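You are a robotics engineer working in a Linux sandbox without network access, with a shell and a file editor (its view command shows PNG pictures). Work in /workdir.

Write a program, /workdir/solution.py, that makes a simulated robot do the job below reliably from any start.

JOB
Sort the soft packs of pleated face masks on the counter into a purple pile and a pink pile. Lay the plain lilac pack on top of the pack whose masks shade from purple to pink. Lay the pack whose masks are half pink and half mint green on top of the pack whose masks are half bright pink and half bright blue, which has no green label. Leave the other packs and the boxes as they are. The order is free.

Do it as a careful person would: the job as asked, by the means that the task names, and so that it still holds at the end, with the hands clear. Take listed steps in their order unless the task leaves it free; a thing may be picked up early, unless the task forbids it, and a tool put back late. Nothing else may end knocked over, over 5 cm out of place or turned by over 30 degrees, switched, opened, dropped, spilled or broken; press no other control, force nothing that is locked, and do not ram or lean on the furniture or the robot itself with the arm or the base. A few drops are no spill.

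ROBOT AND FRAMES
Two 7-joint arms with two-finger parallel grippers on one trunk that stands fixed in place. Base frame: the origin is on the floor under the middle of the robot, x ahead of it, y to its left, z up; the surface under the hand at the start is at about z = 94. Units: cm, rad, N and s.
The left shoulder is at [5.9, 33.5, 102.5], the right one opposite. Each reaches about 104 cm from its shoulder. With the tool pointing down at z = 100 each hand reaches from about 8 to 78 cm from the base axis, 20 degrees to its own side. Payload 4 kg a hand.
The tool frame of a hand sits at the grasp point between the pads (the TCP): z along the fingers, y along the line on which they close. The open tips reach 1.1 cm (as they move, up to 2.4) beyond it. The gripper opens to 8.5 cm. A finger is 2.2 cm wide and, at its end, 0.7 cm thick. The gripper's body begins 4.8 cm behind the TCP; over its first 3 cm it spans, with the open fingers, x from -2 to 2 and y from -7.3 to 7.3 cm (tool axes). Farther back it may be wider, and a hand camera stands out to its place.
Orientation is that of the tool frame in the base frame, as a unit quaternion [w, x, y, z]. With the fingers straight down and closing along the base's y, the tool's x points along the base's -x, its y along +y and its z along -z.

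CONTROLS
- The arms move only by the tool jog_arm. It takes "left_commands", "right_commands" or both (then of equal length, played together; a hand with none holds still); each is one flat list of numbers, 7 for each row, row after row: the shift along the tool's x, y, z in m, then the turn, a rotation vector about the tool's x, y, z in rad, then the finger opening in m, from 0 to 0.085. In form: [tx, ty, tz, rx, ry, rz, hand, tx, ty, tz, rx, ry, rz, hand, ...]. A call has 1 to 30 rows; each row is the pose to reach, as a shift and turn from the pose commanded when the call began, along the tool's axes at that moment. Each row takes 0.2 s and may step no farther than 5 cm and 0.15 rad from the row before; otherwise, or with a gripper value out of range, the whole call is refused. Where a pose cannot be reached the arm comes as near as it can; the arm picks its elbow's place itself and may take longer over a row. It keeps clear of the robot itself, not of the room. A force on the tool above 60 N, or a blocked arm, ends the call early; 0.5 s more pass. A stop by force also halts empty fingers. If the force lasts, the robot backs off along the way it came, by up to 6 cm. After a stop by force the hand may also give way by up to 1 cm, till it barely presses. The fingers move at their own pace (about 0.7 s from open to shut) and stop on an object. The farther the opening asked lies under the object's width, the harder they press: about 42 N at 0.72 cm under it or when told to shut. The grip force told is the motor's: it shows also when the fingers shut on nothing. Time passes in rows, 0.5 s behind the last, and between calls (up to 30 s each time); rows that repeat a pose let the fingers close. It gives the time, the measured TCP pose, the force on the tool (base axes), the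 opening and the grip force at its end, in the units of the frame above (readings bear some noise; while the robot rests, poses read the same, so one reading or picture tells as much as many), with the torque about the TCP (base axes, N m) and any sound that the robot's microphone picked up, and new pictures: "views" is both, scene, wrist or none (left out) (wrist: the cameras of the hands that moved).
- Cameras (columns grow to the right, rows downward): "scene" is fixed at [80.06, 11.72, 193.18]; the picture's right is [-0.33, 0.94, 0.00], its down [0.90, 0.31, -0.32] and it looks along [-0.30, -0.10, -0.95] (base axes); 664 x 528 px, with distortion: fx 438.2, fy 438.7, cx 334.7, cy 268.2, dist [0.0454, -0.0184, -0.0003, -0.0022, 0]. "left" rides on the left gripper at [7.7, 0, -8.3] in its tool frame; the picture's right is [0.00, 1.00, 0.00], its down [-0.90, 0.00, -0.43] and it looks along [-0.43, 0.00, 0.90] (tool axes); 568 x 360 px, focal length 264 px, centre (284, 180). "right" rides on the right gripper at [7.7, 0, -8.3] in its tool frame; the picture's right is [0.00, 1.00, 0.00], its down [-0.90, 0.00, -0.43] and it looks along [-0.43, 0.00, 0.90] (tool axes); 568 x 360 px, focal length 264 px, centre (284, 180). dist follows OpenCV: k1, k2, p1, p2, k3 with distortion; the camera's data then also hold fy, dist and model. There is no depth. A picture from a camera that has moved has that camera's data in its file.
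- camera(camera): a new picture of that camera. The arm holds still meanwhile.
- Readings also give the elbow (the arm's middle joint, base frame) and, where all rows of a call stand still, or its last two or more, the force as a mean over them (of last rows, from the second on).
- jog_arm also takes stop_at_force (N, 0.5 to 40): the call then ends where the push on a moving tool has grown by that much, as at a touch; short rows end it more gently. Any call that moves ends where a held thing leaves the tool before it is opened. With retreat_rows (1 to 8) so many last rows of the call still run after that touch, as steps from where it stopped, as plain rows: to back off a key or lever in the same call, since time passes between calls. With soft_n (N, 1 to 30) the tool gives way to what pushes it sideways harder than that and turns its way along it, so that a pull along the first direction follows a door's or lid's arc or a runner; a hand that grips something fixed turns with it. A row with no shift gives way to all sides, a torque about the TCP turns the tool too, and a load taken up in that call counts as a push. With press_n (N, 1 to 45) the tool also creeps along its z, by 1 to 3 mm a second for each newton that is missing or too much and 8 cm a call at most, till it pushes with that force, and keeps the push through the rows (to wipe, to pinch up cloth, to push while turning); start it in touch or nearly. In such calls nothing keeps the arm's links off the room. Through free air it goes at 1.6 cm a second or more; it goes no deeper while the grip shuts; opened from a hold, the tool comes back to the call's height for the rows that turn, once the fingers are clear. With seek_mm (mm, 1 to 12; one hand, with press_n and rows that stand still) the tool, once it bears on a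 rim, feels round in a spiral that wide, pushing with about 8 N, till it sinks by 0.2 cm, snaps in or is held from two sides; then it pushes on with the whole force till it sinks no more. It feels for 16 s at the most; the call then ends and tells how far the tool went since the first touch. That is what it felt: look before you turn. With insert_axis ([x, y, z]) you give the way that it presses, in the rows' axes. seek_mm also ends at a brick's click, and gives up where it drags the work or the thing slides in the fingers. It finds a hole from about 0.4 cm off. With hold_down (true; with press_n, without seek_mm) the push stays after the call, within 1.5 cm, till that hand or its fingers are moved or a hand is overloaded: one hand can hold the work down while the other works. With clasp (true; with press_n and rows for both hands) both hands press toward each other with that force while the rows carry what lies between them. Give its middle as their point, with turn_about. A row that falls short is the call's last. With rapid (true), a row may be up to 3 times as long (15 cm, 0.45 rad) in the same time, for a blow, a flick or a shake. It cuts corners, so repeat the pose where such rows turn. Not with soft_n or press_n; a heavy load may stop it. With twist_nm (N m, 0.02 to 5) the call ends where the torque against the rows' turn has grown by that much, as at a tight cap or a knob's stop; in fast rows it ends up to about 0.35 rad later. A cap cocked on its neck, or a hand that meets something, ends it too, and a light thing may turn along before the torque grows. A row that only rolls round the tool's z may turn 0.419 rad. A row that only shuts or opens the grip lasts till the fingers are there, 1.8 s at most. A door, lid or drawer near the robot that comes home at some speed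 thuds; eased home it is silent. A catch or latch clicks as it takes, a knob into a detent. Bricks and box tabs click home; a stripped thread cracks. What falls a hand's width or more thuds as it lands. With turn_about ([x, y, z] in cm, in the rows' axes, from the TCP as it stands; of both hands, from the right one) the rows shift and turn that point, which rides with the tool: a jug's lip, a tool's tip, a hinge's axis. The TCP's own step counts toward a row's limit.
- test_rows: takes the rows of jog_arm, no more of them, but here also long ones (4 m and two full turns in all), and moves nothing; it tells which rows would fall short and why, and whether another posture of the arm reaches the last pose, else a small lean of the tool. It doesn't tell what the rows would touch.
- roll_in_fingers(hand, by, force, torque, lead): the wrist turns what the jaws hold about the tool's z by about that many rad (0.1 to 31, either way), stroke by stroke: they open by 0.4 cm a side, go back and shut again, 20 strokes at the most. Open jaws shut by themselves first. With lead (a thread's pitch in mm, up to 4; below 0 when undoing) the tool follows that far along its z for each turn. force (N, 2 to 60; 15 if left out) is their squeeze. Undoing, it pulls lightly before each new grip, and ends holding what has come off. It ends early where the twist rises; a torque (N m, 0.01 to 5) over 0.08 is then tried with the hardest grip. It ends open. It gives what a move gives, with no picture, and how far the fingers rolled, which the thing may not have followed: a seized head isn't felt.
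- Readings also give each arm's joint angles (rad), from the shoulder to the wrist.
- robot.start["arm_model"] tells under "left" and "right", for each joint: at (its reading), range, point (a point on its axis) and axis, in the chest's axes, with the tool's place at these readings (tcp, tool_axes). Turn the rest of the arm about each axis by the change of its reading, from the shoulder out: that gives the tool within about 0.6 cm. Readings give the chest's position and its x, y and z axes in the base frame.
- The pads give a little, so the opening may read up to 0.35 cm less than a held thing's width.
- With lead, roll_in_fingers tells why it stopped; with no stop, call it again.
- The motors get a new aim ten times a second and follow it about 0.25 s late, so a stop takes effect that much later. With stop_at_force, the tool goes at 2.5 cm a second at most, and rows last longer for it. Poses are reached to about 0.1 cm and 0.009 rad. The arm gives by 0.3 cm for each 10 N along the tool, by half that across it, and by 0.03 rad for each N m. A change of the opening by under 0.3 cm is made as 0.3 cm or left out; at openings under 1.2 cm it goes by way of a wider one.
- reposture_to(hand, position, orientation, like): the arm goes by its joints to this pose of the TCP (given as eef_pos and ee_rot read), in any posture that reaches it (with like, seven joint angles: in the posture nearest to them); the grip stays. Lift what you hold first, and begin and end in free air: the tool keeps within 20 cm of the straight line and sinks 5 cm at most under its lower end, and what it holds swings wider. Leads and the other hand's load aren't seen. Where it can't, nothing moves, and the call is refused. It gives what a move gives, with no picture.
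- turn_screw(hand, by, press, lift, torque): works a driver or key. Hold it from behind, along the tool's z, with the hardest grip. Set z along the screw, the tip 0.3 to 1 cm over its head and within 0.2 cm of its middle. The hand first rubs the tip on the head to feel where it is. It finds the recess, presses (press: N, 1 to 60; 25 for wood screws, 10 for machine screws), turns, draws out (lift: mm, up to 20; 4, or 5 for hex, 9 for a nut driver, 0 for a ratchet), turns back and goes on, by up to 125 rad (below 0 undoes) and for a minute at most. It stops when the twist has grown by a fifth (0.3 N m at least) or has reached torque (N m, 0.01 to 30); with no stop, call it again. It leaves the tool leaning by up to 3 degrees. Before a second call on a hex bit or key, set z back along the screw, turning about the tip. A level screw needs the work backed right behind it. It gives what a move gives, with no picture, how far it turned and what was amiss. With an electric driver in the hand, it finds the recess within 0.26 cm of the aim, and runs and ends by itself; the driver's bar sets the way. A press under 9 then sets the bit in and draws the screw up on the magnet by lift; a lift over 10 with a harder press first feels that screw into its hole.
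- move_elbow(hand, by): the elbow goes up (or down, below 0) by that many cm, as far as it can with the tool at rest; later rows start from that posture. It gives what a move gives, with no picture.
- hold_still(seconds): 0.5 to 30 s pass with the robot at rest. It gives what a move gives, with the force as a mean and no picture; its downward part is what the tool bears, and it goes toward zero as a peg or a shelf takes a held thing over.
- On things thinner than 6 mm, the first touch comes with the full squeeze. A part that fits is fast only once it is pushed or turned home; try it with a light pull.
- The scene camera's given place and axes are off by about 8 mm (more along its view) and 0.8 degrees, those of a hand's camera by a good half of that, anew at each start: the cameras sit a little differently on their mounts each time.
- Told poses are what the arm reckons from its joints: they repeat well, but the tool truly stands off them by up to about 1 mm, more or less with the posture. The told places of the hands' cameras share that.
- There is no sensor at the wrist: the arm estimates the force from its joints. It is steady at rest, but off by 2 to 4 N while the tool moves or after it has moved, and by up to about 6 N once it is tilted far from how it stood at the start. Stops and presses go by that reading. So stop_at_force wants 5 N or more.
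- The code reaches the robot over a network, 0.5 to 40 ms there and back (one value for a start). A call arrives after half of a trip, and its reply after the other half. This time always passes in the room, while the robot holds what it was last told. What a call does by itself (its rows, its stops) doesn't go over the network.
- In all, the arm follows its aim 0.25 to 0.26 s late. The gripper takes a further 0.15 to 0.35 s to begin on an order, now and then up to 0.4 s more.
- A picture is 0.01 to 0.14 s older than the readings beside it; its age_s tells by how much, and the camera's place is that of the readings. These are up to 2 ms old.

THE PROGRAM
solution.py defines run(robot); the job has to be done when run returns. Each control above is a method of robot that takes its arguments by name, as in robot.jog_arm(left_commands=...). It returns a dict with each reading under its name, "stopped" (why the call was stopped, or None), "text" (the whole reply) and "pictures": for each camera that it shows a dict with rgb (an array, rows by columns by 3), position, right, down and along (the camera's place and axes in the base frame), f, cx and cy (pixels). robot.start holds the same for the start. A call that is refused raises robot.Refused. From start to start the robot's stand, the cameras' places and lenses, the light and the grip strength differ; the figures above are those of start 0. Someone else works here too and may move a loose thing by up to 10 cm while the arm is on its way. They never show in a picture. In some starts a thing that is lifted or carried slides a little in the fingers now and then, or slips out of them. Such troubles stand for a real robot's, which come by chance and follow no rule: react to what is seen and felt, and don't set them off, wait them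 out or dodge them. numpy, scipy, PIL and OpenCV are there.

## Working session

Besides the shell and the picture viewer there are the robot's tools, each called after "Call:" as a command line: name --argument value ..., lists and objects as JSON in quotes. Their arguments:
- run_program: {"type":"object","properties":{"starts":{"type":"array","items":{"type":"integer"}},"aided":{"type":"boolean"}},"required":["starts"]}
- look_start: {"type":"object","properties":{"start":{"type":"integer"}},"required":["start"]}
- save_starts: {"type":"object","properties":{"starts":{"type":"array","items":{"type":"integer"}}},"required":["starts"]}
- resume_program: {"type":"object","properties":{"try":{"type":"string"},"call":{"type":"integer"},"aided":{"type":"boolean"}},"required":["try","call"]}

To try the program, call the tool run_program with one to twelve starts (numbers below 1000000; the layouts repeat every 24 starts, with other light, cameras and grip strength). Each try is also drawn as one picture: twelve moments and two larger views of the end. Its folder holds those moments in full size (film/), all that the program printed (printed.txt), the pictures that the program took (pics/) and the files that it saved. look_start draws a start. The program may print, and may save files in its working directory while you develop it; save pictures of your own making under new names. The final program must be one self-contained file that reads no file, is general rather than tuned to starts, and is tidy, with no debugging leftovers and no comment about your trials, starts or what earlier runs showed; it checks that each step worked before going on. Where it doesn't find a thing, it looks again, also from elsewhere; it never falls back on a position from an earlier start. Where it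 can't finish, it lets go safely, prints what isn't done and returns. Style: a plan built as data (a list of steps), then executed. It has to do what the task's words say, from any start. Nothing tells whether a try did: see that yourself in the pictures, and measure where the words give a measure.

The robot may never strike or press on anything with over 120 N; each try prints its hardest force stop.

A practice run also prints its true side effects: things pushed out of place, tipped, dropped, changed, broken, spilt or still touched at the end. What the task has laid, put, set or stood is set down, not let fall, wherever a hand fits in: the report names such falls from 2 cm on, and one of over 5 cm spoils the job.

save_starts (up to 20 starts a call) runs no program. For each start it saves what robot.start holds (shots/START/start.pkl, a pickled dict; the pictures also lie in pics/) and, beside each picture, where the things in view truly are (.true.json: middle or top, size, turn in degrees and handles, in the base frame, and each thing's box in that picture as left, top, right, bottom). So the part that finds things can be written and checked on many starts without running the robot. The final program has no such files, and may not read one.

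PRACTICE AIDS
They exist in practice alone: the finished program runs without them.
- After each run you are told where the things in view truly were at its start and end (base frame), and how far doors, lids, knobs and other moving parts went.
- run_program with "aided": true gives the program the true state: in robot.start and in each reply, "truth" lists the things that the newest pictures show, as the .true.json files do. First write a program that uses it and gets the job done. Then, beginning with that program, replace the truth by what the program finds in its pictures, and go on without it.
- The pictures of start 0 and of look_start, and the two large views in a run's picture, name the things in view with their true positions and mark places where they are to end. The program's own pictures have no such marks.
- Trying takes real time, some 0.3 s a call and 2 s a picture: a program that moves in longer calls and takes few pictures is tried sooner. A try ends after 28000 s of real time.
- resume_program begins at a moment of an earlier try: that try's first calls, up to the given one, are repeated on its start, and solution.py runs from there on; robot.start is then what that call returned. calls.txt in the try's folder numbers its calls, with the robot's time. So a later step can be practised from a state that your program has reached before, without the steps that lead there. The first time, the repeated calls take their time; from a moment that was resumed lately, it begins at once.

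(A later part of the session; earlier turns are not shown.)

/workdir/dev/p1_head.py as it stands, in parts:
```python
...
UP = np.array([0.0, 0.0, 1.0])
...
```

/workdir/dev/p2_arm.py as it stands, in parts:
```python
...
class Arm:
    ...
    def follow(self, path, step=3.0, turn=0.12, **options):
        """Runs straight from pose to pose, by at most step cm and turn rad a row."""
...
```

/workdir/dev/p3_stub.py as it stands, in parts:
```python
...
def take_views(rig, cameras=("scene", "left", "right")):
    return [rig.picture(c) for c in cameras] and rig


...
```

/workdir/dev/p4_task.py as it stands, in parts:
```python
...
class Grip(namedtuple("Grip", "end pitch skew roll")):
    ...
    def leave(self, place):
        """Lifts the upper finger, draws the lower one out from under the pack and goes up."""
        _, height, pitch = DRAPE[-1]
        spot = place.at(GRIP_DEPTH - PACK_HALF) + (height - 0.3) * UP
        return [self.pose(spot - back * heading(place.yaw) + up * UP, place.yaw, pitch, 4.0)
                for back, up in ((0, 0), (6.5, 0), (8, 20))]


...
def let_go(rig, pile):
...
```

```bash
cd /workdir && cat dev/p1_head.py dev/p2_arm.py dev/p3_stub.py
```

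```text
"""Sorts soft packs of face masks into a purple pile and a pink pile.

A pack is found by its colours, pinched at one end, lifted till it hangs and draped
over the pack below, far end first. Lengths are in cm, in the base frame.
"""
from collections import namedtuple

import cv2
import numpy as np
from scipy.spatial.transform import Rotation

UP = np.array([0.0, 0.0, 1.0])
COUNTER_Z = 94.0


class Trouble(Exception):
    """A step did not work."""


def heading(yaw):
    """The level unit vector at yaw degrees from the base's x."""
    return np.array([np.cos(np.radians(yaw)), np.sin(np.radians(yaw)), 0.0])


def wrap(degrees, period=360.0):
    return (degrees + period / 2) % period - period / 2


# ---------------------------------------------------------------------------- arms

SIDE = {"left": 1, "right": -1}
MAST = np.array([-3.4, 0.0])    # the robot's own mast, between the shoulders
GIRTH = np.array([8.5] * 14 + [3.0])    # room kept round each point of an arm's spine
WIDE_OPEN = 8.5
MAX_ROWS = 30

Pose = namedtuple("Pose", "point axes opening")
Choice = namedtuple("Choice", "merit number angles")


def between(first, last, step, turn):
    """Evenly spaced poses after the first, up to the last."""
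    spin = Rotation.from_matrix(first.axes.T @ last.axes).as_rotvec()
    shift, grip = last.point - first.point, last.opening - first.opening
    count = int(np.ceil(max(np.linalg.norm(shift) / step, np.linalg.norm(spin) / turn,
                            abs(grip) / 2 / step, 1)))
    return [Pose(first.point + part * shift,
                 first.axes @ Rotation.from_rotvec(part * spin).as_matrix(),
                 first.opening + part * grip)
            for part in np.arange(1, count + 1) / count]


class Kinematics:
    """One arm's joints; every method works on many postures at once."""

    TURN_WEIGHT = 30.0

    def __init__(self, model, chest, chest_axes):
        self.rest = np.array(model["at"])
        self.low, self.high = np.array(model["range"]).T
        self.points = np.array(model["point"]) @ chest_axes + chest
        axes = np.array(model["axis"]) @ chest_axes
        self.axes = axes / np.linalg.norm(axes, axis=1, keepdims=True)
        self.tcp = np.array(model["tcp"]) @ chest_axes + chest
        self.tool = (np.array(model["tool_axes"]) @ chest_axes).T

    def forward(self, angles):
        """The TCP, the tool's axes, and a point on and the way of each joint's axis."""
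        turn = np.tile(np.eye(3), (len(angles), 1, 1))
        shift = np.zeros((len(angles), 3))
        points, axes = [], []
        for point, axis, change in zip(self.points, self.axes, (angles - self.rest).T):
            points.append(turn @ point + shift)
            axes.append(turn @ axis)
            turn = turn @ Rotation.from_rotvec(change[:, None] * axis).as_matrix()
            shift = points[-1] - turn @ point
        return turn @ self.tcp + shift, turn @ self.tool, np.stack(points, 1), np.stack(axes, 1)

    def solve(self, angles, point, tool, rounds):
        """Goes toward a pose by the least change of the joints; also gives what is missing."""
        for done in range(rounds + 1):
            tcp, now, points, axes = self.forward(angles)
            spin = Rotation.from_matrix(tool @ now.transpose(0, 2, 1)).as_rotvec()
            error = np.hstack([point - tcp, self.TURN_WEIGHT * spin])
            if done == rounds:
                return angles, np.linalg.norm(error, axis=1)
            slopes = np.dstack([np.cross(axes, tcp[:, None] - points), self.TURN_WEIGHT * axes])
            damped = slopes.transpose(0, 2, 1) @ slopes + 4 * np.eye(6)
            change = (slopes @ np.linalg.solve(damped, error[..., None]))[..., 0]
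            change /= np.maximum(1, np.abs(change).max(1, keepdims=True) / 0.5)
            angles = np.clip(angles + change, self.low, self.high)

    def spine(self, angles):
        """Points along the middle of the arm, from the shoulder to the TCP."""
        tcp, _, points, _ = self.forward(angles)
        knots = [points[:, 1], points[:, 3], points[:, 5], tcp]
        return np.stack([a + part * (b - a) for a, b in zip(knots, knots[1:])
                         for part in np.linspace(0, 1, 5)], 1)

    def room(self, angles, other_spine):
        """The least margin, in cm, to joint ends, the mast, the counter and the other arm."""
        spine = self.spine(angles)
        joints = np.minimum(angles - self.low, self.high - angles)
        joints[:, 3] *= 2.5
        apart = np.linalg.norm(spine[:, :, None] - other_spine, axis=3) - GIRTH - GIRTH[:, None]
        return np.minimum.reduce([
            12 * joints.min(1),
            np.linalg.norm(spine[..., :2] - MAST, axis=2).min(1) - 9,
            np.linalg.norm(spine[:, 4, :2] - MAST, axis=1) - 16,
            spine[:, 4:10, 2].min(1) - (COUNTER_Z + 14),
            apart.min((1, 2))])


class Arm:
    """Moves one arm along poses in the base frame."""

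    SEEDS = 1000
    LEAST_ROOM, AMPLE_ROOM = 0.5, 4.0

    def __init__(self, rig, name):
        self.rig, self.name = rig, name
        start = rig.readings
        self.joints = Kinematics(start["arm_model"][name], np.array(start["chest position"]),
                                 np.array(start["chest axes"]))
        self.opening = min(self.reading("opening"), WIDE_OPEN)

    def reading(self, what):
        return self.rig.readings[f"{self.name}_{what}"]

    @property
    def other(self):
        return next(arm for arm in self.rig.arms if arm is not self)

    @property
    def angles(self):
        return np.array([self.reading("joint angles")])

    @property
    def pose(self):
        w, x, y, z = self.reading("ee_rot")
        axes = Rotation.from_quat([x, y, z, w]).as_matrix()
        return Pose(np.array(self.reading("eef_pos")), axes, self.opening)

    def _room_along(self, angles, points, tools):
        """The least room of each posture on its way through its own row of poses."""
        other = self.other.joints.spine(self.other.angles)[0]
        least = self.joints.room(angles, other)
        for leg in range(1, points.shape[1]):
            shift = points[:, leg] - points[:, leg - 1]
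            spin = Rotation.from_matrix(
                tools[:, leg - 1].transpose(0, 2, 1) @ tools[:, leg]).as_rotvec()
            count = int(max(np.abs(shift).max() / 4, np.abs(spin).max() / 0.2)) + 1
            for part in np.arange(1, count + 1) / count:
                tool = tools[:, leg - 1] @ Rotation.from_rotvec(part * spin).as_matrix()
                angles, miss = self.joints.solve(angles, points[:, leg - 1] + part * shift, tool, 2)
                least = np.minimum(least, np.where(miss < 0.5, self.joints.room(angles, other), -1))
        return least

    def can_follow(self, path):
        """Whether the path can be run from the present posture."""
        path = [self.pose] + path
        points = np.array([[pose.point for pose in path]])
        tools = np.array([[pose.axes for pose in path]])
        return self._room_along(self.angles, points, tools)[0] > 0.3

    def _choices(self, paths, costs):
        """Postures from which one of the equally long paths can be run, the best first."""
        random = self.rig.random
        which = np.resize(np.arange(len(paths)), min(self.SEEDS, 200 * len(paths)))
        points = np.array([[pose.point for pose in path] for path in paths])[which]
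        tools = np.array([[pose.axes for pose in path] for path in paths])[which]
        seeds = 0.8 * random.uniform(self.joints.low, self.joints.high, (len(which), 7))
        seeds[:len(which) // 3] = (seeds[:len(which) // 3] + 3 * self.angles) / 4
        choices = []
        for spread in (0.3, 0.15, 0.0):
            angles, miss = self.joints.solve(seeds, points[:, 0], tools[:, 0], 20)
            found = np.flatnonzero(miss < 0.2)
            if not len(found):
                break
            angles, numbers = angles[found], which[found]
            room = self._room_along(angles, points[found], tools[found])
            merit = (np.minimum(room, self.AMPLE_ROOM) - 10 * (room < self.LEAST_ROOM)
                     - np.array(costs)[numbers] - 0.3 * np.abs(angles - self.angles).max(1))
            choices += [Choice(merit[i], numbers[i], angles[i])
                        for i in np.flatnonzero(room >= self.LEAST_ROOM)]
            best = np.argsort(-merit)[:12]
            seeds = random.normal(angles[random.choice(best, len(which))], spread)
        return sorted(choices, key=lambda choice: -choice.merit)

    def begin(self, paths, costs):
        """Goes through free air to the start of the best path; gives its number, or None."""
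        refused = []
        for choice in self._choices(paths, costs):
            if len(refused) >= 6 or any(np.abs(choice.angles - old).max() < 0.7 for old in refused):
                continue
            pose = paths[choice.number][0]
            x, y, z, w = Rotation.from_matrix(pose.axes).as_quat().tolist()
            try:
                self.rig.call("reposture_to", hand=self.name, position=pose.point.tolist(),
                              orientation=[w, x, y, z], like=choice.angles.tolist())
            except Trouble:
                refused.append(choice.angles)
                continue
            self._check_arrival(pose)
            return choice.number
        return None

    def follow(self, path, step=3.0, turn=0.12, **options):
        """Runs straight from pose to pose, by at most step cm and turn rad a row."""
        poses = [self.pose]
        for pose in path:
            poses += between(poses[-1], pose, step, turn)
        for first in range(1, len(poses), MAX_ROWS):
            piece = poses[first:first + MAX_ROWS]
            self.jog(piece, **options)
            self._check_arrival(piece[-1])

    def jog(self, poses, **options):
        """Sends one row for each pose; gives why the call was stopped, if it was."""
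        base, rows = self.pose, []
        for pose in poses:
            rows += (base.axes.T @ (pose.point - base.point) / 100).tolist()
            rows += Rotation.from_matrix(base.axes.T @ pose.axes).as_rotvec().tolist()
            rows.append(float(np.clip(pose.opening / 100, 0, 0.085)))
        self.rig.call("jog_arm", **{f"{self.name}_commands": rows}, **options)
        self.opening = poses[-1].opening
        return self.rig.readings["stopped"]

    def _check_arrival(self, pose):
        if self.rig.readings["stopped"]:
            raise Trouble(f"the {self.name} arm stopped: {self.rig.readings['stopped']}")
        if np.linalg.norm(self.pose.point - pose.point) > 1.2:
            raise Trouble(f"the {self.name} arm fell short of its aim")


class Rig:
    """The robot with its latest readings."""

    def __init__(self, robot):
        self.robot = robot
        self.readings = dict(robot.start)
        self.random = np.random.default_rng(0)
        self.arms = [Arm(self, name) for name in SIDE]

    def call(self, control, **arguments):
        try:
            self.readings.update(getattr(self.robot, control)(**arguments))
        except self.robot.Refused as refusal:
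            raise Trouble(f"{control} was refused: {refusal}") from refusal

    def picture(self, camera):
        self.call("camera", camera=camera)
        return self.readings["pictures"][camera]




PACK_HALF = 12.5
PACK_THICK = 1.1
LILAC, PURPLE_PINK, PINK_MINT, PINK_BLUE = [namedtuple("Kind", "name")(n) for n in ("lilac", "purple and pink", "pink and green", "pink and blue")]


class Pack(namedtuple("Pack", "x y z yaw slope lean droop")):
    def at(self, along):
        sag = self.droop * (max(0, -4 - along) / 8.5) ** 2
        return np.array(self[:3]) + along * heading(self.yaw) + (self.slope * along - sag) * UP


def take_views(rig, cameras=("scene", "left", "right")):
    return [rig.picture(c) for c in cameras] and rig


def find_pack(kind, rig, near=None):
    t = T(rig, kind.name)
    if not t:
        return None
    c = np.array(t['centre'])
    if 'yaw' in t:
        return Pack(c[0], c[1], c[2] + .55 - .3 * (kind is PINK_MINT), t['yaw'] + 90, -.12 * (kind is PINK_BLUE), 0, -.7 * (kind is PINK_MINT))
    k = np.array(t['corners'])
    if np.linalg.norm(k[0] - k[1]) > np.linalg.norm(k[1] - k[2]):
        k = np.roll(k, 1, 0)
    flap, foot = k[:2].mean(0), k[2:].mean(0)
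    if flap[0] < foot[0]:
        flap, foot = foot, flap
    d = flap - foot
    m = (flap + foot) / 2
    return Pack(m[0], m[1], c[2] + .55, np.degrees(np.arctan2(d[1], d[0])), 0, 0, c[2] - foot[2])
```

```bash
cd /workdir && cat dev/p4_task.py dev/dbg.py; ls dev runs
```

```text
# ---------------------------------------------------------------------------- paths

GRIP_DEPTH = 3.6                # how much of a pack lies between the fingers
HAND_CAMERA = np.array([7.7, 0.0, -8.3])
LOOKOUTS = {"left": ((42, 48, 140), (56, 10, 97)), "right": ((42, -44, 140), (56, -3, 97))}

# Rows of (forward, up, pitch) for the fingertips.
PEEL = [(4, 3, 40), (5, 7, 40), (8, 11, 36), (12, 15, 32), (16, 19, 26), (21, 25, 20)]
DRAPE = [(15.5, 23, 15), (15, 19.5, 15), (10.5, 17, 24), (6.5, 13.5, 32), (3.2, 9, 36), (1, 4.5, 38),
         (0, 1.3, 38)]


def lookout(eye, point):
    """The pose in which a hand's camera looks from eye at point, over the fingers."""
    eye = np.array(eye, float)
    sight = (point - eye) / np.linalg.norm(point - eye)
    level = np.cross(sight, UP) / np.linalg.norm(np.cross(sight, UP))
    axes = np.column_stack([np.cross(level, sight), level, sight])
    axes = axes @ Rotation.from_euler("y", 11, degrees=True).as_matrix()
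    return Pose(eye - axes @ HAND_CAMERA, axes, WIDE_OPEN)


def tip_reach(opening):
    """How far the fingertips stand out beyond the TCP."""
    return 2.4 - 1.3 * (opening / WIDE_OPEN) ** 2


def from_above(point, yaw, pitch, opening=0.0):
    """Puts both fingertips, side by side, on a level surface round a point."""
    cos, sin = np.cos(np.radians(pitch)), np.sin(np.radians(pitch))
    along, top = cos * heading(yaw) - sin * UP, sin * heading(yaw) + cos * UP
    axes = np.column_stack([top, np.cross(along, top), along])
    return Pose(point + 1.1 * cos * UP - tip_reach(opening) * along, axes, opening)


class Grip(namedtuple("Grip", "end pitch skew roll")):
    """How a hand holds a pack: at which end (-1 foot, 1 flap) and at which angles."""

    def pose(self, point, yaw, pitch, opening=0.0, depth=0.0):
        """Puts the lower finger's pad, depth behind its tip, at a point of a pack along yaw."""
        cos, sin = np.cos(np.radians(pitch)), np.sin(np.radians(pitch))
        along = cos * heading(yaw) - sin * UP
        closing = sin * heading(yaw) + cos * UP
        axes = np.column_stack([np.cross(closing, along), closing, along])
        axes = axes @ Rotation.from_euler("YZ", [self.skew, self.roll], degrees=True).as_matrix()
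        point = point + depth * along + opening / 2 * closing - tip_reach(opening) * axes[:, 2]
        return Pose(point, axes, opening)

    def inward(self, pack):
        return pack.yaw + 90 * (self.end + 1)

    def approach(self, pack):
        """Above the pack's free end, before it, and with the lower finger under it."""
        yaw = self.inward(pack)
        edge = pack.at(self.end * PACK_HALF) - (PACK_THICK / 2 + 0.4) * UP
        return [self.pose(edge - back * heading(yaw) + up * UP, yaw, self.pitch, 6.5, GRIP_DEPTH)
                for back, up in ((4, 17), (4, 0), (0, 0))]

    def closure(self, pack):
        """The lower finger raises the edge while the upper one comes down on it."""
        yaw = self.inward(pack)
        edge = pack._replace(droop=min(pack.droop, 0)).at(self.end * PACK_HALF) - PACK_THICK / 2 * UP
        return [self.pose(edge, yaw, self.pitch, 6.5, GRIP_DEPTH),
                self.pose(edge + 0.4 * heading(yaw) + 2.5 * UP, yaw, self.pitch, 0.0, GRIP_DEPTH)]

    def peel(self, pack):
        yaw = self.inward(pack)
        edge = pack._replace(droop=0).at(self.end * PACK_HALF)
        return [self.pose(edge + forward * heading(yaw) + up * UP, yaw, min(pitch, self.pitch))
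                for forward, up, pitch in PEEL]

    def drape(self, place):
        """Sets the far end of the hanging pack down and swings the held end down about it."""
        spot, far = place.at(GRIP_DEPTH - PACK_HALF), place.at(PACK_HALF)
        rise = (far[2] - spot[2]) / DRAPE[1][1]
        return [self.pose(spot + forward * heading(place.yaw) + up * (1 + rise) * UP, place.yaw, pitch)
                for forward, up, pitch in DRAPE]

    def leave(self, place):
        """Lifts the upper finger, draws the lower one out from under the pack and goes up."""
        _, height, pitch = DRAPE[-1]
        spot = place.at(GRIP_DEPTH - PACK_HALF) + (height - 0.3) * UP
        return [self.pose(spot - back * heading(place.yaw) + up * UP, place.yaw, pitch, 4.0)
                for back, up in ((0, 0), (6.5, 0), (8, 20))]


def facing(pack, yaw):
    """The same place as the pack's, described from the end that looks along about yaw."""
    if abs(wrap(pack.yaw - yaw)) <= 90:
        return pack._replace(droop=0)
    return pack._replace(yaw=wrap(pack.yaw + 180), slope=-pack.slope, lean=-pack.lean, droop=0)


# ---------------------------------------------------------------------------- steps

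class Pile:
    """One pack that goes on another, with what has been seen and decided about them."""

    def __init__(self, top_kind, bottom_kind):
        self.top_kind, self.bottom_kind = top_kind, bottom_kind
        self.top = self.bottom = self.arm = self.grip = self.place = self.yaw = None


def go_to_lookout(arm):
    pose = lookout(*LOOKOUTS[arm.name])
    if np.linalg.norm(arm.pose.point - pose.point) < 2:
        return
    now = arm.pose
    arm.follow([Pose(now.point + max(0, 117 - now.point[2]) * UP, now.axes, WIDE_OPEN)])
    if arm.begin([[pose]], [0]) is None:
        raise Trouble(f"the {arm.name} hand cannot reach its lookout")


def must_find(kind, views, near=None):
    pack = find_pack(kind, views, near)
    if pack is None:
        raise Trouble(f"the {kind.name} pack is not in view")
    return pack


def survey(rig, pile):
    for arm in rig.arms:
        go_to_lookout(arm)
    views = take_views(rig)
    pile.top, pile.bottom = must_find(pile.top_kind, views), must_find(pile.bottom_kind, views)


def choose_grip(rig, pile):
    ways = [(Grip(-1, pitch, skew, roll), wrap(pile.bottom.yaw, 180))
            for pitch in (35, 40, 45, 50) for skew in (-20, -10, 0, 10, 20) for roll in (0, 180)]
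    paths = []
    for grip, yaw in ways:
        place = facing(pile.bottom, yaw)
        paths.append(grip.approach(pile.top) + grip.peel(pile.top) + grip.drape(place)
                     + grip.leave(place))
    for arm in sorted(rig.arms, key=lambda arm: -SIDE[arm.name] * pile.top.y):
        number = arm.begin(paths, [0.1 * (grip.pitch - 35) + 0.06 * abs(grip.skew) for grip, _ in ways])
        if number is not None:
            pile.arm, (pile.grip, pile.yaw) = arm, ways[number]
            print(arm.name, tuple(pile.grip), end=' ')
            return
    raise Trouble(f"no hand can carry the {pile.top_kind.name} pack")


def reach(rig, pile):
    arm = pile.arm
    for stage in (1, 2):
        pile.top = must_find(pile.top_kind, take_views(rig), pile.top)
        arm.follow([pile.grip.approach(pile.top)[stage]], step=3.0 / stage)


def pinch(rig, pile):
    arm = pile.arm
    level, shut = pile.grip.closure(pile.top)
    arm.follow([level, shut, shut, shut, shut], step=0.3)
    check_hold(pile)


def check_hold(pile):
    if pile.arm.reading("opening") < 0.05:
        raise Trouble(f"the {pile.top_kind.name} pack is not between the fingers")


def lift(rig, pile):
    pile.arm.follow(pile.grip.peel(pile.top), step=1.5)
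    check_hold(pile)


def carry(rig, pile):
    pile.bottom = must_find(pile.bottom_kind, take_views(rig), pile.bottom)
    pile.yaw += wrap(pile.bottom.yaw - pile.yaw, 180)
    pile.place = facing(pile.bottom, pile.yaw)
    pile.arm.follow(pile.grip.drape(pile.place)[:1], step=2.5, turn=0.07)
    check_hold(pile)
    take_views(rig)


def drape(rig, pile):
    for pose in pile.grip.drape(pile.place)[1:]:
        pile.arm.follow([pose], step=1.2)
    take_views(rig)


def hold_down(rig, pile):
    helper, point = pile.arm.other, pile.place.at(3.5) + PACK_THICK * UP
    sight = point - helper.joints.points[1]
    ways = [(np.degrees(np.arctan2(sight[1], sight[0])) - SIDE[helper.name] * turn, pitch)
            for turn in (0, 20, 40, 60) for pitch in (35, 45, 60, 75)]
    paths = [[from_above(point + up * UP - back * heading(yaw), yaw, pitch, opening)
              for back, up, opening in ((12, 18, WIDE_OPEN), (0, 1.5, 0), (0, -2.5, 0))]
             for yaw, pitch in ways]
    number = helper.begin(paths, [0.02 * abs(pitch - 60) for _, pitch in ways])
    if number is None:
        raise Trouble("the free hand cannot reach the pile")
    pile.hover, near, _ = paths[number]
    take_views(rig, [helper.name])
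    helper.follow([near], step=2.0)
    helper.jog([near] * 14, press_n=6, insert_axis=(near.axes.T @ -UP).tolist(), hold_down=True)
    print('helper', np.array(ways[number]), (helper.pose.point - near.point)[2:], helper.reading('wrist_force'))


def let_go(rig, pile):
    opened, out, above = pile.grip.leave(pile.place)
    pile.arm.follow([opened] * 4 + [out], step=1.0)
    pile.arm.follow([above])
    now = pile.arm.other.pose
    pile.arm.other.follow([now._replace(point=now.point + 5 * UP), pile.hover], step=2.0)
    take_views(rig, [pile.arm.other.name])


def inspect(rig, pile):
    go_to_lookout(pile.arm.other)
    go_to_lookout(pile.arm)
    top = must_find(pile.top_kind, take_views(rig))
    d = top.at(0) - pile.bottom.at(0)
    print('RESULT', pile.top_kind.name, np.array([d @ heading(pile.yaw), d @ heading(pile.yaw + 90), d[2], wrap(top.yaw - pile.bottom.yaw, 180)]))


def run(robot):
    rig = Rig(robot)
    for pile in (Pile(LILAC, PURPLE_PINK), Pile(PINK_MINT, PINK_BLUE)):
        try:
            for step in (survey, choose_grip, reach, pinch, lift, carry, drape, hold_down, let_go, inspect):
                STEP[0] = step.__name__
                step(rig, pile)
        except Trouble as trouble:
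            print('TROUBLE', step.__name__, trouble)
            take_views(rig)
            go_to_lookout(pile.arm)
            take_views(rig)

np.set_printoptions(precision=1,suppress=True,linewidth=170)
import pickle,time
LOG=[];STEP=[''];LAST={}
_call=Rig.call
def _dbg_call(self,control,**a):
    _call(self,control,**a);L=self.readings
    LOG.append({k:v for k,v in L.items() if k not in('pictures','arm_model')}|{'control':control,'step':STEP[0],'pic':L['pictures'][a['camera']] if control=='camera' else None,'cam':a.get('camera')})
    with open('log.pkl','ab') as f:pickle.dump(LOG[-1],f)
    for t in L.get('truth',[]):
        if t['name'].startswith(('lilac','purple','pink')) and STEP[0] in('survey','choose_grip','reach') or t['name'].startswith(('purple','pink and blue','pink sw')):
            c=np.array(t['centre'])
            if np.linalg.norm(LAST.get(t['name'],c)-c)>1.0:print('MOVED',len(LOG),STEP[0],t['name'],LAST[t['name']],c)
        LAST[t['name']]=np.array(t['centre'])
    if control=='camera':return
    h=a.get('hand') or ('left' if 'left_commands' in a else 'right')
    extra=[l for l in L['text'].split('\n') if l and not l.startswith(('time','left_','right_','chest')) and 'joints allow' not in l]
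    with open('trace.txt','a') as f:print(len(LOG),STEP[0],control[:4],L['time'],h,np.array(L[h+'_eef_pos']),'op',L[h+'_opening'],'F',L[h+'_wrist_force'],'q',np.array(L[h+'_joint angles']),*extra,L['stopped'] or '',file=f)
    if (extra or L['stopped']) and 'as much as was asked' not in L['text']:print('!!',len(LOG),L['time'],[e[:130] for e in extra])
Rig.call=_dbg_call
def T(rig,n):
    return ([t for t in rig.readings.get('truth',[]) if t['name'].startswith(n)] or [{}])[0]
def show(rig,n,tag=''):
    print(tag,rig.readings['time'],*[v for k,v in T(rig,n).items() if k not in('box',)])
dev:
am.py
cam.py
crop.py
dbg.py
e1.py
e2.py
e3.py
e4.py
e5.py
e6.py
fake.py
kin.py
lg.py
lib.py
ls.py
m0.png
m1.png
m2.png
m3.png
mont.py
p1_head.py
p2_arm.py
p2_arm_old.py
p3_stub.py
p4_task.py
pm.py
scan.py
simik.py
t1.py
t2.py
t3.py
tex.py
v.png
v.py
x1.py
x2.py
x3.py

runs:
003_start0
004_start0
005_start0
006_start0
007_start0
008_start0
008_start1
008_start2
009_start0
010_start3
010_start4
010_start5
010_start6
011_start10
011_start7
011_start8
011_start9
012_start8
013_start9
014_start9
015_start10
016_start10
017_start10
018_start10
019_start10
019_start11
019_start8
019_start9
020_start10
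020_start11
020_start8
021_start10
021_start8
```

```bash
cd /workdir && cat dev/e5.py; cat dev/lg.py; cat dev/pm.py; cat dev/crop.py; cat dev/fake.py
```

```text
def T(b,n): 
    return [t for t in b.last['truth'] if t['name'].startswith(n)][0]
def hv(a): return np.array([np.cos(np.radians(a)),np.sin(np.radians(a)),0])
Z=np.array([0,0,1.])
def job(b,h,src,dst,ax,ryaw,up,slope):
    def rep(h_,tag=''):
        L=b.last;p,R=b.pose(h);u=R[:,2]*[1,1,0];u/=np.linalg.norm(u)+1e-9;M=np.array([u,np.cross(Z,u),Z]);s=T(b,src)
        extra=[l for l in L['text'].split('\n') if not l.startswith(('time','left_','right_','chest')) and 'joints allow' not in l]
        print(tag.ljust(7),L['time'],p,'op',L[h+'_opening'],'g',L[h+'_grasp_force'],'rel',M@(np.array(s['centre'])-p),'lilacz',T(b,'lilac')['centre'][2],'q',np.round(L[h+'_joint angles'],1),extra or '')
    b.rep=rep
    s=T(b,src);c=np.array(s['centre']);pitch=42 if h=='right' else 45
    zs=101.0 if src=='lilac' else 100.2
    R=side(ryaw,pitch,up);u=hv(ryaw)
    p=np.array([c[0]-12.5+3.8,c[1],zs])-2.4*R[:,2]
    b.repo(h,p-5*u+12*Z,R)
    c2=np.array(T(b,src)['centre'])
    if np.linalg.norm(c2-c)>.3:print('MOVED',c,c2)
    p=np.array([c2[0]-12.5+3.8,c2[1],zs])-2.4*R[:,2]
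    b.go(h,[(p-5*u,R,6.0)],tag='pre')
    b.go(h,[(p,R,6.0)],step=1,tag='in')
    b.go(h,[(p,R,0)],tag='closed')
    for d,pt in(([0,0,3],pitch),([1,0,7],pitch),([4,0,11],pitch-5),([8,0,15],pitch-10),([12,0,19],pitch-18),([17,0,22],15)):
        b.go(h,[(p+d,side(ryaw,pt,up),0)],step=1.5,tag='lift')
    t=np.array(T(b,dst)['centre']);u=hv(ax);R1=side(ax+ryaw,15,up);R2=side(ax+ryaw,35,up)
    F=t+12.5*u+Z*(12.5*slope+.6)
    b.go(h,[(F-13*u+21*Z,R1,0)],step=2.5,turn=.07,tag='over')
    b.go(h,[(F-13*u+17*Z,R1,0)],step=1,tag='touch')
    end=t-8.2*u+Z*(-8.2*slope+.55+1.5)-2.4*R2[:,2]
    b.go(h,[(F-16*u+13*Z,R1,0),(F-19.5*u+9*Z,side(ax+ryaw,25,up),0)],step=1,tag='half')
    b.go(h,[(end+.7*u+3*Z,R2,0),(end,R2,0)],step=1,tag='down')
    b.go(h,[(end+.7*R2[:,1],R2,2.5)]*4,step=1,tag='open')
    b.go(h,[(end+.7*R2[:,1]-5*u,R2,2.5),(end-7*u+12*Z,R2,2.5)],step=1,tag='out')
    print(T(b,src),T(b,dst))
def run(robot):
    b=B(robot);b.truth=lambda:0
    job(b,'left','lilac','purple',-67,12,1,.0)
    b.go('left',[([48,42,122],side(-20,55,1),None)])
    job(b,'right','pink and green','pink and blue',11,5,1,.12)
    b.go('right',[([48,-35,122],side(0,55,1),None)])
import pickle,sys,numpy as np
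from scipy.spatial.transform import Rotation
np.set_printoptions(precision=1,suppress=True,linewidth=200)
def load(run):
    L=[]
    with open(f'/workdir/runs/{run}/log.pkl','rb') as f:
        while 1:
            try:L.append(pickle.load(f))
            except EOFError:return L
def T(l,n):return ([t for t in l.get('truth',[]) if t['name'].startswith(n)] or [{}])[0]
def ends(t,tip):
    k=np.array(t['corners'])
    if np.linalg.norm(k[0]-k[1])>np.linalg.norm(k[1]-k[2]):k=np.roll(k,1,0)
    if np.linalg.norm(k[:2].mean(0)-tip)<np.linalg.norm(k[2:].mean(0)-tip):k=np.roll(k,2,0)
    return k
if __name__=='__main__':
    L=load(sys.argv[1]);h=sys.argv[2];n={'left':'lilac','right':'pink and g'}[h] if len(sys.argv)<4 else sys.argv[3];last=None
    for i,l in enumerate(L):
        p=np.array(l[h+'_eef_pos'])
        if l['control']=='camera' or (last is not None and np.abs(last-p).max()<.02):continue
        last=p;A=Rotation.from_quat(np.roll(l[h+'_ee_rot'],-1)).as_matrix();tip=p+2.4*A[:,2];t=T(l,n)
        u=A[:,2]*[1,1,0];u/=np.linalg.norm(u)+1e-9;M=np.array([u,np.cross([0,0,1],u),[0,0,1]])
        o=[i+1,l['step'][:6],round(l['time']),tip,l[h+'_opening']]
        if t:o+=['c',M@(t['centre']-tip)]
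        if 'corners' in t:k=ends(t,tip);o+=['flap',M@(k[:2].mean(0)-tip),'foot',M@(k[2]-tip),M@(k[3]-tip),t['top_z']]
        print(*o)
import sys;sys.path.insert(0,'/workdir/dev')
from lg import *;from mont import mont;import cv2
L=load(sys.argv[1]);I=[int(a)-1 for a in sys.argv[2:]] or [i for i,l in enumerate(L) if l['pic']]
ims=[np.ascontiguousarray((255*(L[i]['pic']['rgb'][...,::-1]/255)**.7).astype('uint8')) for i in I]
for i,m in zip(I,ims):cv2.putText(m,f"{i+1} {L[i]['step']} {L[i]['cam']}",(3,14),0,.5,(0,255,255))
mont(ims,3,1)
"""crop.py run cols half  i:name ...  crops around a thing's true centre"""
import sys;sys.path.insert(0,'/workdir/dev')
from lg import *;from cam import proj;import cv2;from mont import mont
def crop(l,P,half=18,size=380):
    p=l['pic'];uv=proj(p,P)[0];r=half*p['f']/((np.array(P)-p['position'])@p['along']);k=size/2/r
    im=cv2.warpAffine(p['rgb'][...,::-1],np.array([[k,0,size/2-k*uv[0]],[0,k,size/2-k*uv[1]]]),(size,size),flags=cv2.INTER_CUBIC)
    return im
if __name__=='__main__':
    ims=[]
    for spec in sys.argv[2:]:
        run,n,steps,cams=spec.split(':');L=load(run);n={'l':'lilac','g':'pink and g'}[n];seen=0;P=None
        for i,l in enumerate(L):
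            P=T(l,n).get('centre',P)
            if i and l['step']=='survey' and L[i-1]['step']!='survey':seen+=1
            if l['pic'] is not None and any(l['step'].startswith(s) for s in steps.split(',')) and l['cam'][0] in cams and (seen>0)==(n!='lilac'):
                im=crop(l,P);cv2.putText(im,f"{run} {i+1} {l['step']} {l['cam']}",(3,14),0,.45,(0,255,255));ims.append(im)
    mont(ims,int(sys.argv[1]))
"""Offline robot: kinematics only."""
import sys,os,time;sys.path.insert(0,'/workdir/dev')
from cam import load
import json
exec(open('/workdir/solution.py').read())
os.makedirs('/tmp/fk',exist_ok=True);os.chdir('/tmp/fk');os.system('rm -f log.pkl trace.txt')
class Fake:
    class Refused(Exception):pass
    def __init__(s,n):
        s.start=load(n);s.start['truth']=json.load(open(f'/workdir/shots/{n}/pics/000_scene.true.json'))['things'];s.L=dict(s.start);s.L['text']=''
        s.k={a.name:a.joints for a in Rig(s).arms}
    def set(s,h,q,p,A):
        x,y,z,w=Rotation.from_matrix(A).as_quat();s.L.update({h+'_joint angles':list(q),h+'_eef_pos':list(p),h+'_ee_rot':[w,x,y,z]});return s.L
    def camera(s,camera):return s.L
    def reposture_to(s,hand,position,orientation,like):
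        return s.set(hand,like,position,Rotation.from_quat(np.roll(orientation,-1)).as_matrix())
    def jog_arm(s,**a):
        h='left' if 'left_commands' in a else 'right';R=np.reshape(a[h+'_commands'],(-1,7));assert len(R)<=30
        p0=np.array(s.L[h+'_eef_pos']);A0=Rotation.from_quat(np.roll(s.L[h+'_ee_rot'],-1)).as_matrix();q=np.array([s.L[h+'_joint angles']])
        for r in R:
            p=p0+A0@r[:3]*100;A=A0@Rotation.from_rotvec(r[3:6]).as_matrix();q,m=s.k[h].solve(q,p[None],A[None],4)
            if m[0]>.5:print('miss',STEP,m)
        s.L[h+'_opening']=max(r[6]*100,.15);s.L['time']+=.2*len(R)+.5
        return s.set(h,q[0],p,A)
for n in map(int,sys.argv[1:]):
    t=time.time();LAST.clear();f=Fake(n);run(f);print(n,'cpu',round(time.time()-t,1),'t',f.L['time'])
```

```bash
cd /workdir && python3 - <<'E'
s=open('dev/p4_task.py').read()
a=s.index('def hold_down');b=s.index('def inspect')
s=s[:a]+'''def let_go(rig, pile):
    opened, out, above = pile.grip.leave(pile.place)
    pile.arm.follow([opened] * 4, step=1.5)
    pile.arm.follow([out], step=1.0)
    take_views(rig)
    pile.arm.follow([above], step=1.5)
    take_views(rig)


'''+s[b:]
s=s.replace('drape, hold_down, let_go','drape, let_go').replace('GRIP_DEPTH = 3.6 ','GRIP_DEPTH = 2.5 ')
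s=s.replace("place.yaw, pitch, 4.0)","place.yaw, pitch, 2.5)").replace("(0, 1.3, 38)]","(0, 1.7, 36)]").replace("(height - 0.3) * UP","(height - 0.45) * UP").replace("((0, 0), (6.5, 0), (8, 20))","((0.3, 0), (6, 0), (8, 20))")
open('dev/p4_task.py','w').write(s)
E
cat dev/p1_head.py dev/p2_arm.py dev/p3_stub.py dev/p4_task.py dev/dbg.py > solution.py; python3 dev/fake.py 0 1 2 3 | grep -v RESULT
```

```text
0 cpu 6.8 t 63.600000000000016
1 cpu 7.2 t 63.40000000000001
2 cpu 6.7 t 63.20000000000001
3 cpu 6.9 t 63.600000000000016
```

Call:
run_program --starts '[12,13,14,15]' --aided true

```text
start 12: the program ran to its end; ended at 110 s after 92 calls; force stops 0; side effects: none; picture: runs/022_start12/film.png
truly, at the start (base frame, cm): lilac mask pack middle [40.0, 22.0, 101.3], turned -90.0 degrees; purple and pink mask pack middle [71.6, -4.8, 96.2], turned 23.0 degrees; pink and green mask pack middle [40.1, -6.0, 100.5], turned -90.0 degrees; pink and blue mask pack middle [78.2, 21.3, 96.0], turned 101.0 degrees; pink sweets box middle [38.5, -6.0, 96.7], turned 0.0 degrees; berry chew bar middle [38.0, -6.0, 95.2], turned -1.0 degrees; berry chew bar middle [40.5, -6.0, 95.2], turned 0.0 degrees; berry chew bar middle [43.0, -6.0, 95.2], turned 1.0 degrees; soap box middle [38.5, 22.0, 99.1], turned -90.0 degrees; soap box middle [45.5, 22.0, 99.1], turned -90.0 degrees; soap box middle [38.5, 22.0, 95.7], turned -90.0 degrees; soap box middle [45.5, 22.0, 95.7], turned -90.0 degrees; kitchen scale tare button middle [45.9, 42.5, 95.9], slid to -0.0 (shut 0.0, open 0.2); green-label mask pack middle [72.0, 2.9, 95.5], turned 6.0 degrees; kitchen scale middle [54.5, 48.0, 94.9], turned -90.0 degrees
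truly, at the end (base frame, cm): lilac mask pack middle [71.0, -5.8, 97.1]; purple and pink mask pack middle [71.3, -5.0, 96.1], turned 24.0 degrees; pink and green mask pack middle [76.3, 23.7, 96.7]; pink and blue mask pack middle [77.7, 21.7, 95.9], turned 102.0 degrees; kitchen scale tare button middle [45.9, 42.5, 95.9], slid to -0.0 (shut 0.0, open 0.2); kitchen scale middle [54.5, 48.0, 94.9], turned -90.0 degrees; soap box middle [45.5, 22.0, 99.1], turned -90.0 degrees; soap box middle [38.5, 22.0, 99.1], turned -90.0 degrees; soap box middle [45.5, 22.0, 95.7], turned -90.0 degrees; soap box middle [38.5, 22.0, 95.7], turned -90.0 degrees
truly, parts that move: kitchen scale tare button slides from 0 (shut) to 2 (open) mm: -0 at the start, -0 to -0 on the way, -0 at the end
left (-1, 40, 20, 180) RESULT lilac [ 0.6 -0.7  1.  -3.2]
right (-1, 40, 10, 0) RESULT pink and green [-1.4  2.4  0.7 11.9]

start 13: the program ran to its end; ended at 102 s after 92 calls; force stops 0; side effects: none; picture: runs/022_start13/film.png
truly, at the start (base frame, cm): lilac mask pack middle [35.0, 17.0, 101.3], turned -90.0 degrees; purple and pink mask pack middle [66.6, -9.8, 96.2], turned 23.0 degrees; pink and green mask pack middle [35.1, -11.0, 100.5], turned -90.0 degrees; pink and blue mask pack middle [73.2, 16.3, 96.0], turned 101.0 degrees; pink sweets box middle [33.5, -11.0, 96.7], turned 0.0 degrees; berry chew bar middle [35.5, -11.0, 95.2], turned 0.0 degrees; berry chew bar middle [38.0, -11.0, 95.2], turned 1.0 degrees; soap box middle [33.5, 17.0, 99.1], turned -90.0 degrees; soap box middle [40.5, 17.0, 99.1], turned -90.0 degrees; soap box middle [33.5, 17.0, 95.7], turned -90.0 degrees; soap box middle [40.5, 17.0, 95.7], turned -90.0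 degrees; kitchen scale tare button middle [40.9, 37.5, 95.9], slid to -0.0 (shut 0.0, open 0.2); green-label mask pack middle [67.0, -2.1, 95.5], turned 6.0 degrees; kitchen scale middle [49.5, 43.0, 94.9], turned -90.0 degrees
truly, at the end (base frame, cm): lilac mask pack middle [66.7, -10.6, 97.3]; purple and pink mask pack middle [66.3, -9.9, 96.1], turned 24.0 degrees; pink and green mask pack middle [74.1, 15.4, 97.1]; pink and blue mask pack middle [73.0, 16.6, 96.0], turned 100.0 degrees; kitchen scale tare button middle [40.9, 37.5, 95.9], slid to -0.0 (shut 0.0, open 0.2); kitchen scale middle [49.5, 43.0, 94.9], turned -90.0 degrees; soap box middle [40.5, 17.0, 99.1], turned -90.0 degrees; soap box middle [33.5, 17.0, 99.1], turned -90.0 degrees; soap box middle [40.5, 17.0, 95.7], turned -90.0 degrees
truly, parts that move: kitchen scale tare button slides from 0 (shut) to 2 (open) mm: -0 at the start, -0 to -0 on the way, -0 at the end
left (-1, 50, 0, 180) RESULT lilac [ 0.8 -0.   1.2 -1.3]
right (-1, 35, 0, 0) RESULT pink and green [ 0.7 -1.2  1.1 -6.2]

start 14: the program ran to its end; ended at 109 s after 92 calls; force stops 0; side effects: none; picture: runs/022_start14/film.png
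truly, at the start (base frame, cm): lilac mask pack middle [45.0, 17.0, 101.3], turned -90.0 degrees; purple and pink mask pack middle [76.6, -9.8, 96.2], turned 23.0 degrees; pink and green mask pack middle [45.1, -11.0, 100.5], turned -90.0 degrees; pink and blue mask pack middle [83.2, 16.3, 96.0], turned 101.0 degrees; pink sweets box middle [43.5, -11.0, 96.7], turned 0.0 degrees; berry chew bar middle [45.5, -11.0, 95.2], turned 0.0 degrees; berry chew bar middle [48.0, -11.0, 95.2], turned 1.0 degrees; soap box middle [43.5, 17.0, 95.7], turned -90.0 degrees; soap box middle [50.5, 17.0, 99.1], turned -90.0 degrees; soap box middle [50.5, 17.0, 95.7], turned -90.0 degrees; kitchen scale tare button middle [50.9, 37.5, 95.9], slid to -0.0 (shut 0.0, open 0.2); green-label mask pack middle [77.0, -2.1, 95.5], turned 6.0 degrees; kitchen scale middle [59.5, 43.0, 94.9], turned -90.0 degrees
truly, at the end (base frame, cm): lilac mask pack middle [72.4, -11.4, 96.5]; purple and pink mask pack middle [76.4, -9.9, 96.2], turned 23.0 degrees; pink and green mask pack middle [79.1, 17.5, 96.5]; pink and blue mask pack middle [83.0, 16.6, 95.9], turned 100.0 degrees; kitchen scale tare button middle [50.9, 37.5, 95.9], slid to -0.0 (shut 0.0, open 0.2); kitchen scale middle [59.5, 43.0, 94.9], turned -90.0 degrees; soap box middle [43.5, 17.0, 99.1], turned -90.0 degrees; soap box middle [50.5, 17.0, 99.1], turned -90.0 degrees; soap box middle [43.5, 17.0, 95.7], turned -90.0 degrees; soap box middle [50.5, 17.0, 95.7], turned -90.0 degrees; pink sweets box middle [43.5, -11.0, 96.7], turned 0.0 degrees
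truly, parts that move: kitchen scale tare button slides from 0 (shut) to 2 (open) mm: -0 at the start, -0 to -0 on the way, -0 at the end
left (-1, 35, 10, 180) RESULT lilac [ -0.2  -4.4   0.3 -22.1]
right (-1, 35, 0, 0) RESULT pink and green [-3.9  1.8  0.5  9.8]

start 15: the program ran to its end; ended at 107 s after 92 calls; force stops 0; side effects: none; picture: runs/022_start15/film.png
truly, at the start (base frame, cm): lilac mask pack middle [40.0, 17.0, 101.3], turned -90.0 degrees; purple and pink mask pack middle [71.6, -9.8, 96.2], turned 23.0 degrees; pink and green mask pack middle [40.1, -11.0, 100.5], turned -90.0 degrees; pink and blue mask pack middle [78.2, 16.3, 96.0], turned 101.0 degrees; soap box middle [45.5, 17.0, 99.1], turned -90.0 degrees; soap box middle [38.5, 17.0, 99.1], turned -90.0 degrees; soap box middle [45.5, 17.0, 95.7], turned -90.0 degrees; soap box middle [38.5, 17.0, 95.7], turned -90.0 degrees; pink sweets box middle [38.5, -11.0, 96.7], turned 0.0 degrees; berry chew bar middle [38.0, -11.0, 95.2], turned -1.0 degrees; berry chew bar middle [40.5, -11.0, 95.2], turned 0.0 degrees; berry chew bar middle [43.0, -11.0, 95.2], turned 1.0 degrees; kitchen scale tare button middle [45.9, 37.5, 95.9], slid to -0.0 (shut 0.0, open 0.2); kitchen scale middle [54.5, 43.0, 94.9], turned -90.0 degrees; green-label mask pack middle [74.4, 27.8, 95.2], turned 95.0 degrees; green-label mask pack middle [72.0, -2.1, 95.5], turned 6.0 degrees
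truly, at the end (base frame, cm): lilac mask pack middle [70.0, -10.0, 97.1]; purple and pink mask pack middle [71.4, -9.9, 96.1], turned 23.0 degrees; pink and green mask pack middle [78.6, 17.2, 97.0]; pink and blue mask pack middle [78.0, 16.6, 95.9], turned 100.0 degrees; kitchen scale tare button middle [45.9, 37.5, 95.9], slid to -0.0 (shut 0.0, open 0.2); kitchen scale middle [54.5, 43.0, 94.9], turned -90.0 degrees; soap box middle [45.5, 17.0, 99.1], turned -90.0 degrees; soap box middle [38.5, 17.0, 99.1], turned -90.0 degrees; soap box middle [45.5, 17.0, 95.7], turned -90.0 degrees; soap box middle [38.5, 17.0, 95.7], turned -90.0 degrees
truly, parts that move: kitchen scale tare button slides from 0 (shut) to 2 (open) mm: -0 at the start, -0 to -0 on the way, -0 at the end
left (-1, 40, 10, 180) RESULT lilac [-0.5 -1.3  0.9 -7.1]
right (-1, 40, 0, 0) RESULT pink and green [0.6 0.8 1.  3.3]
```

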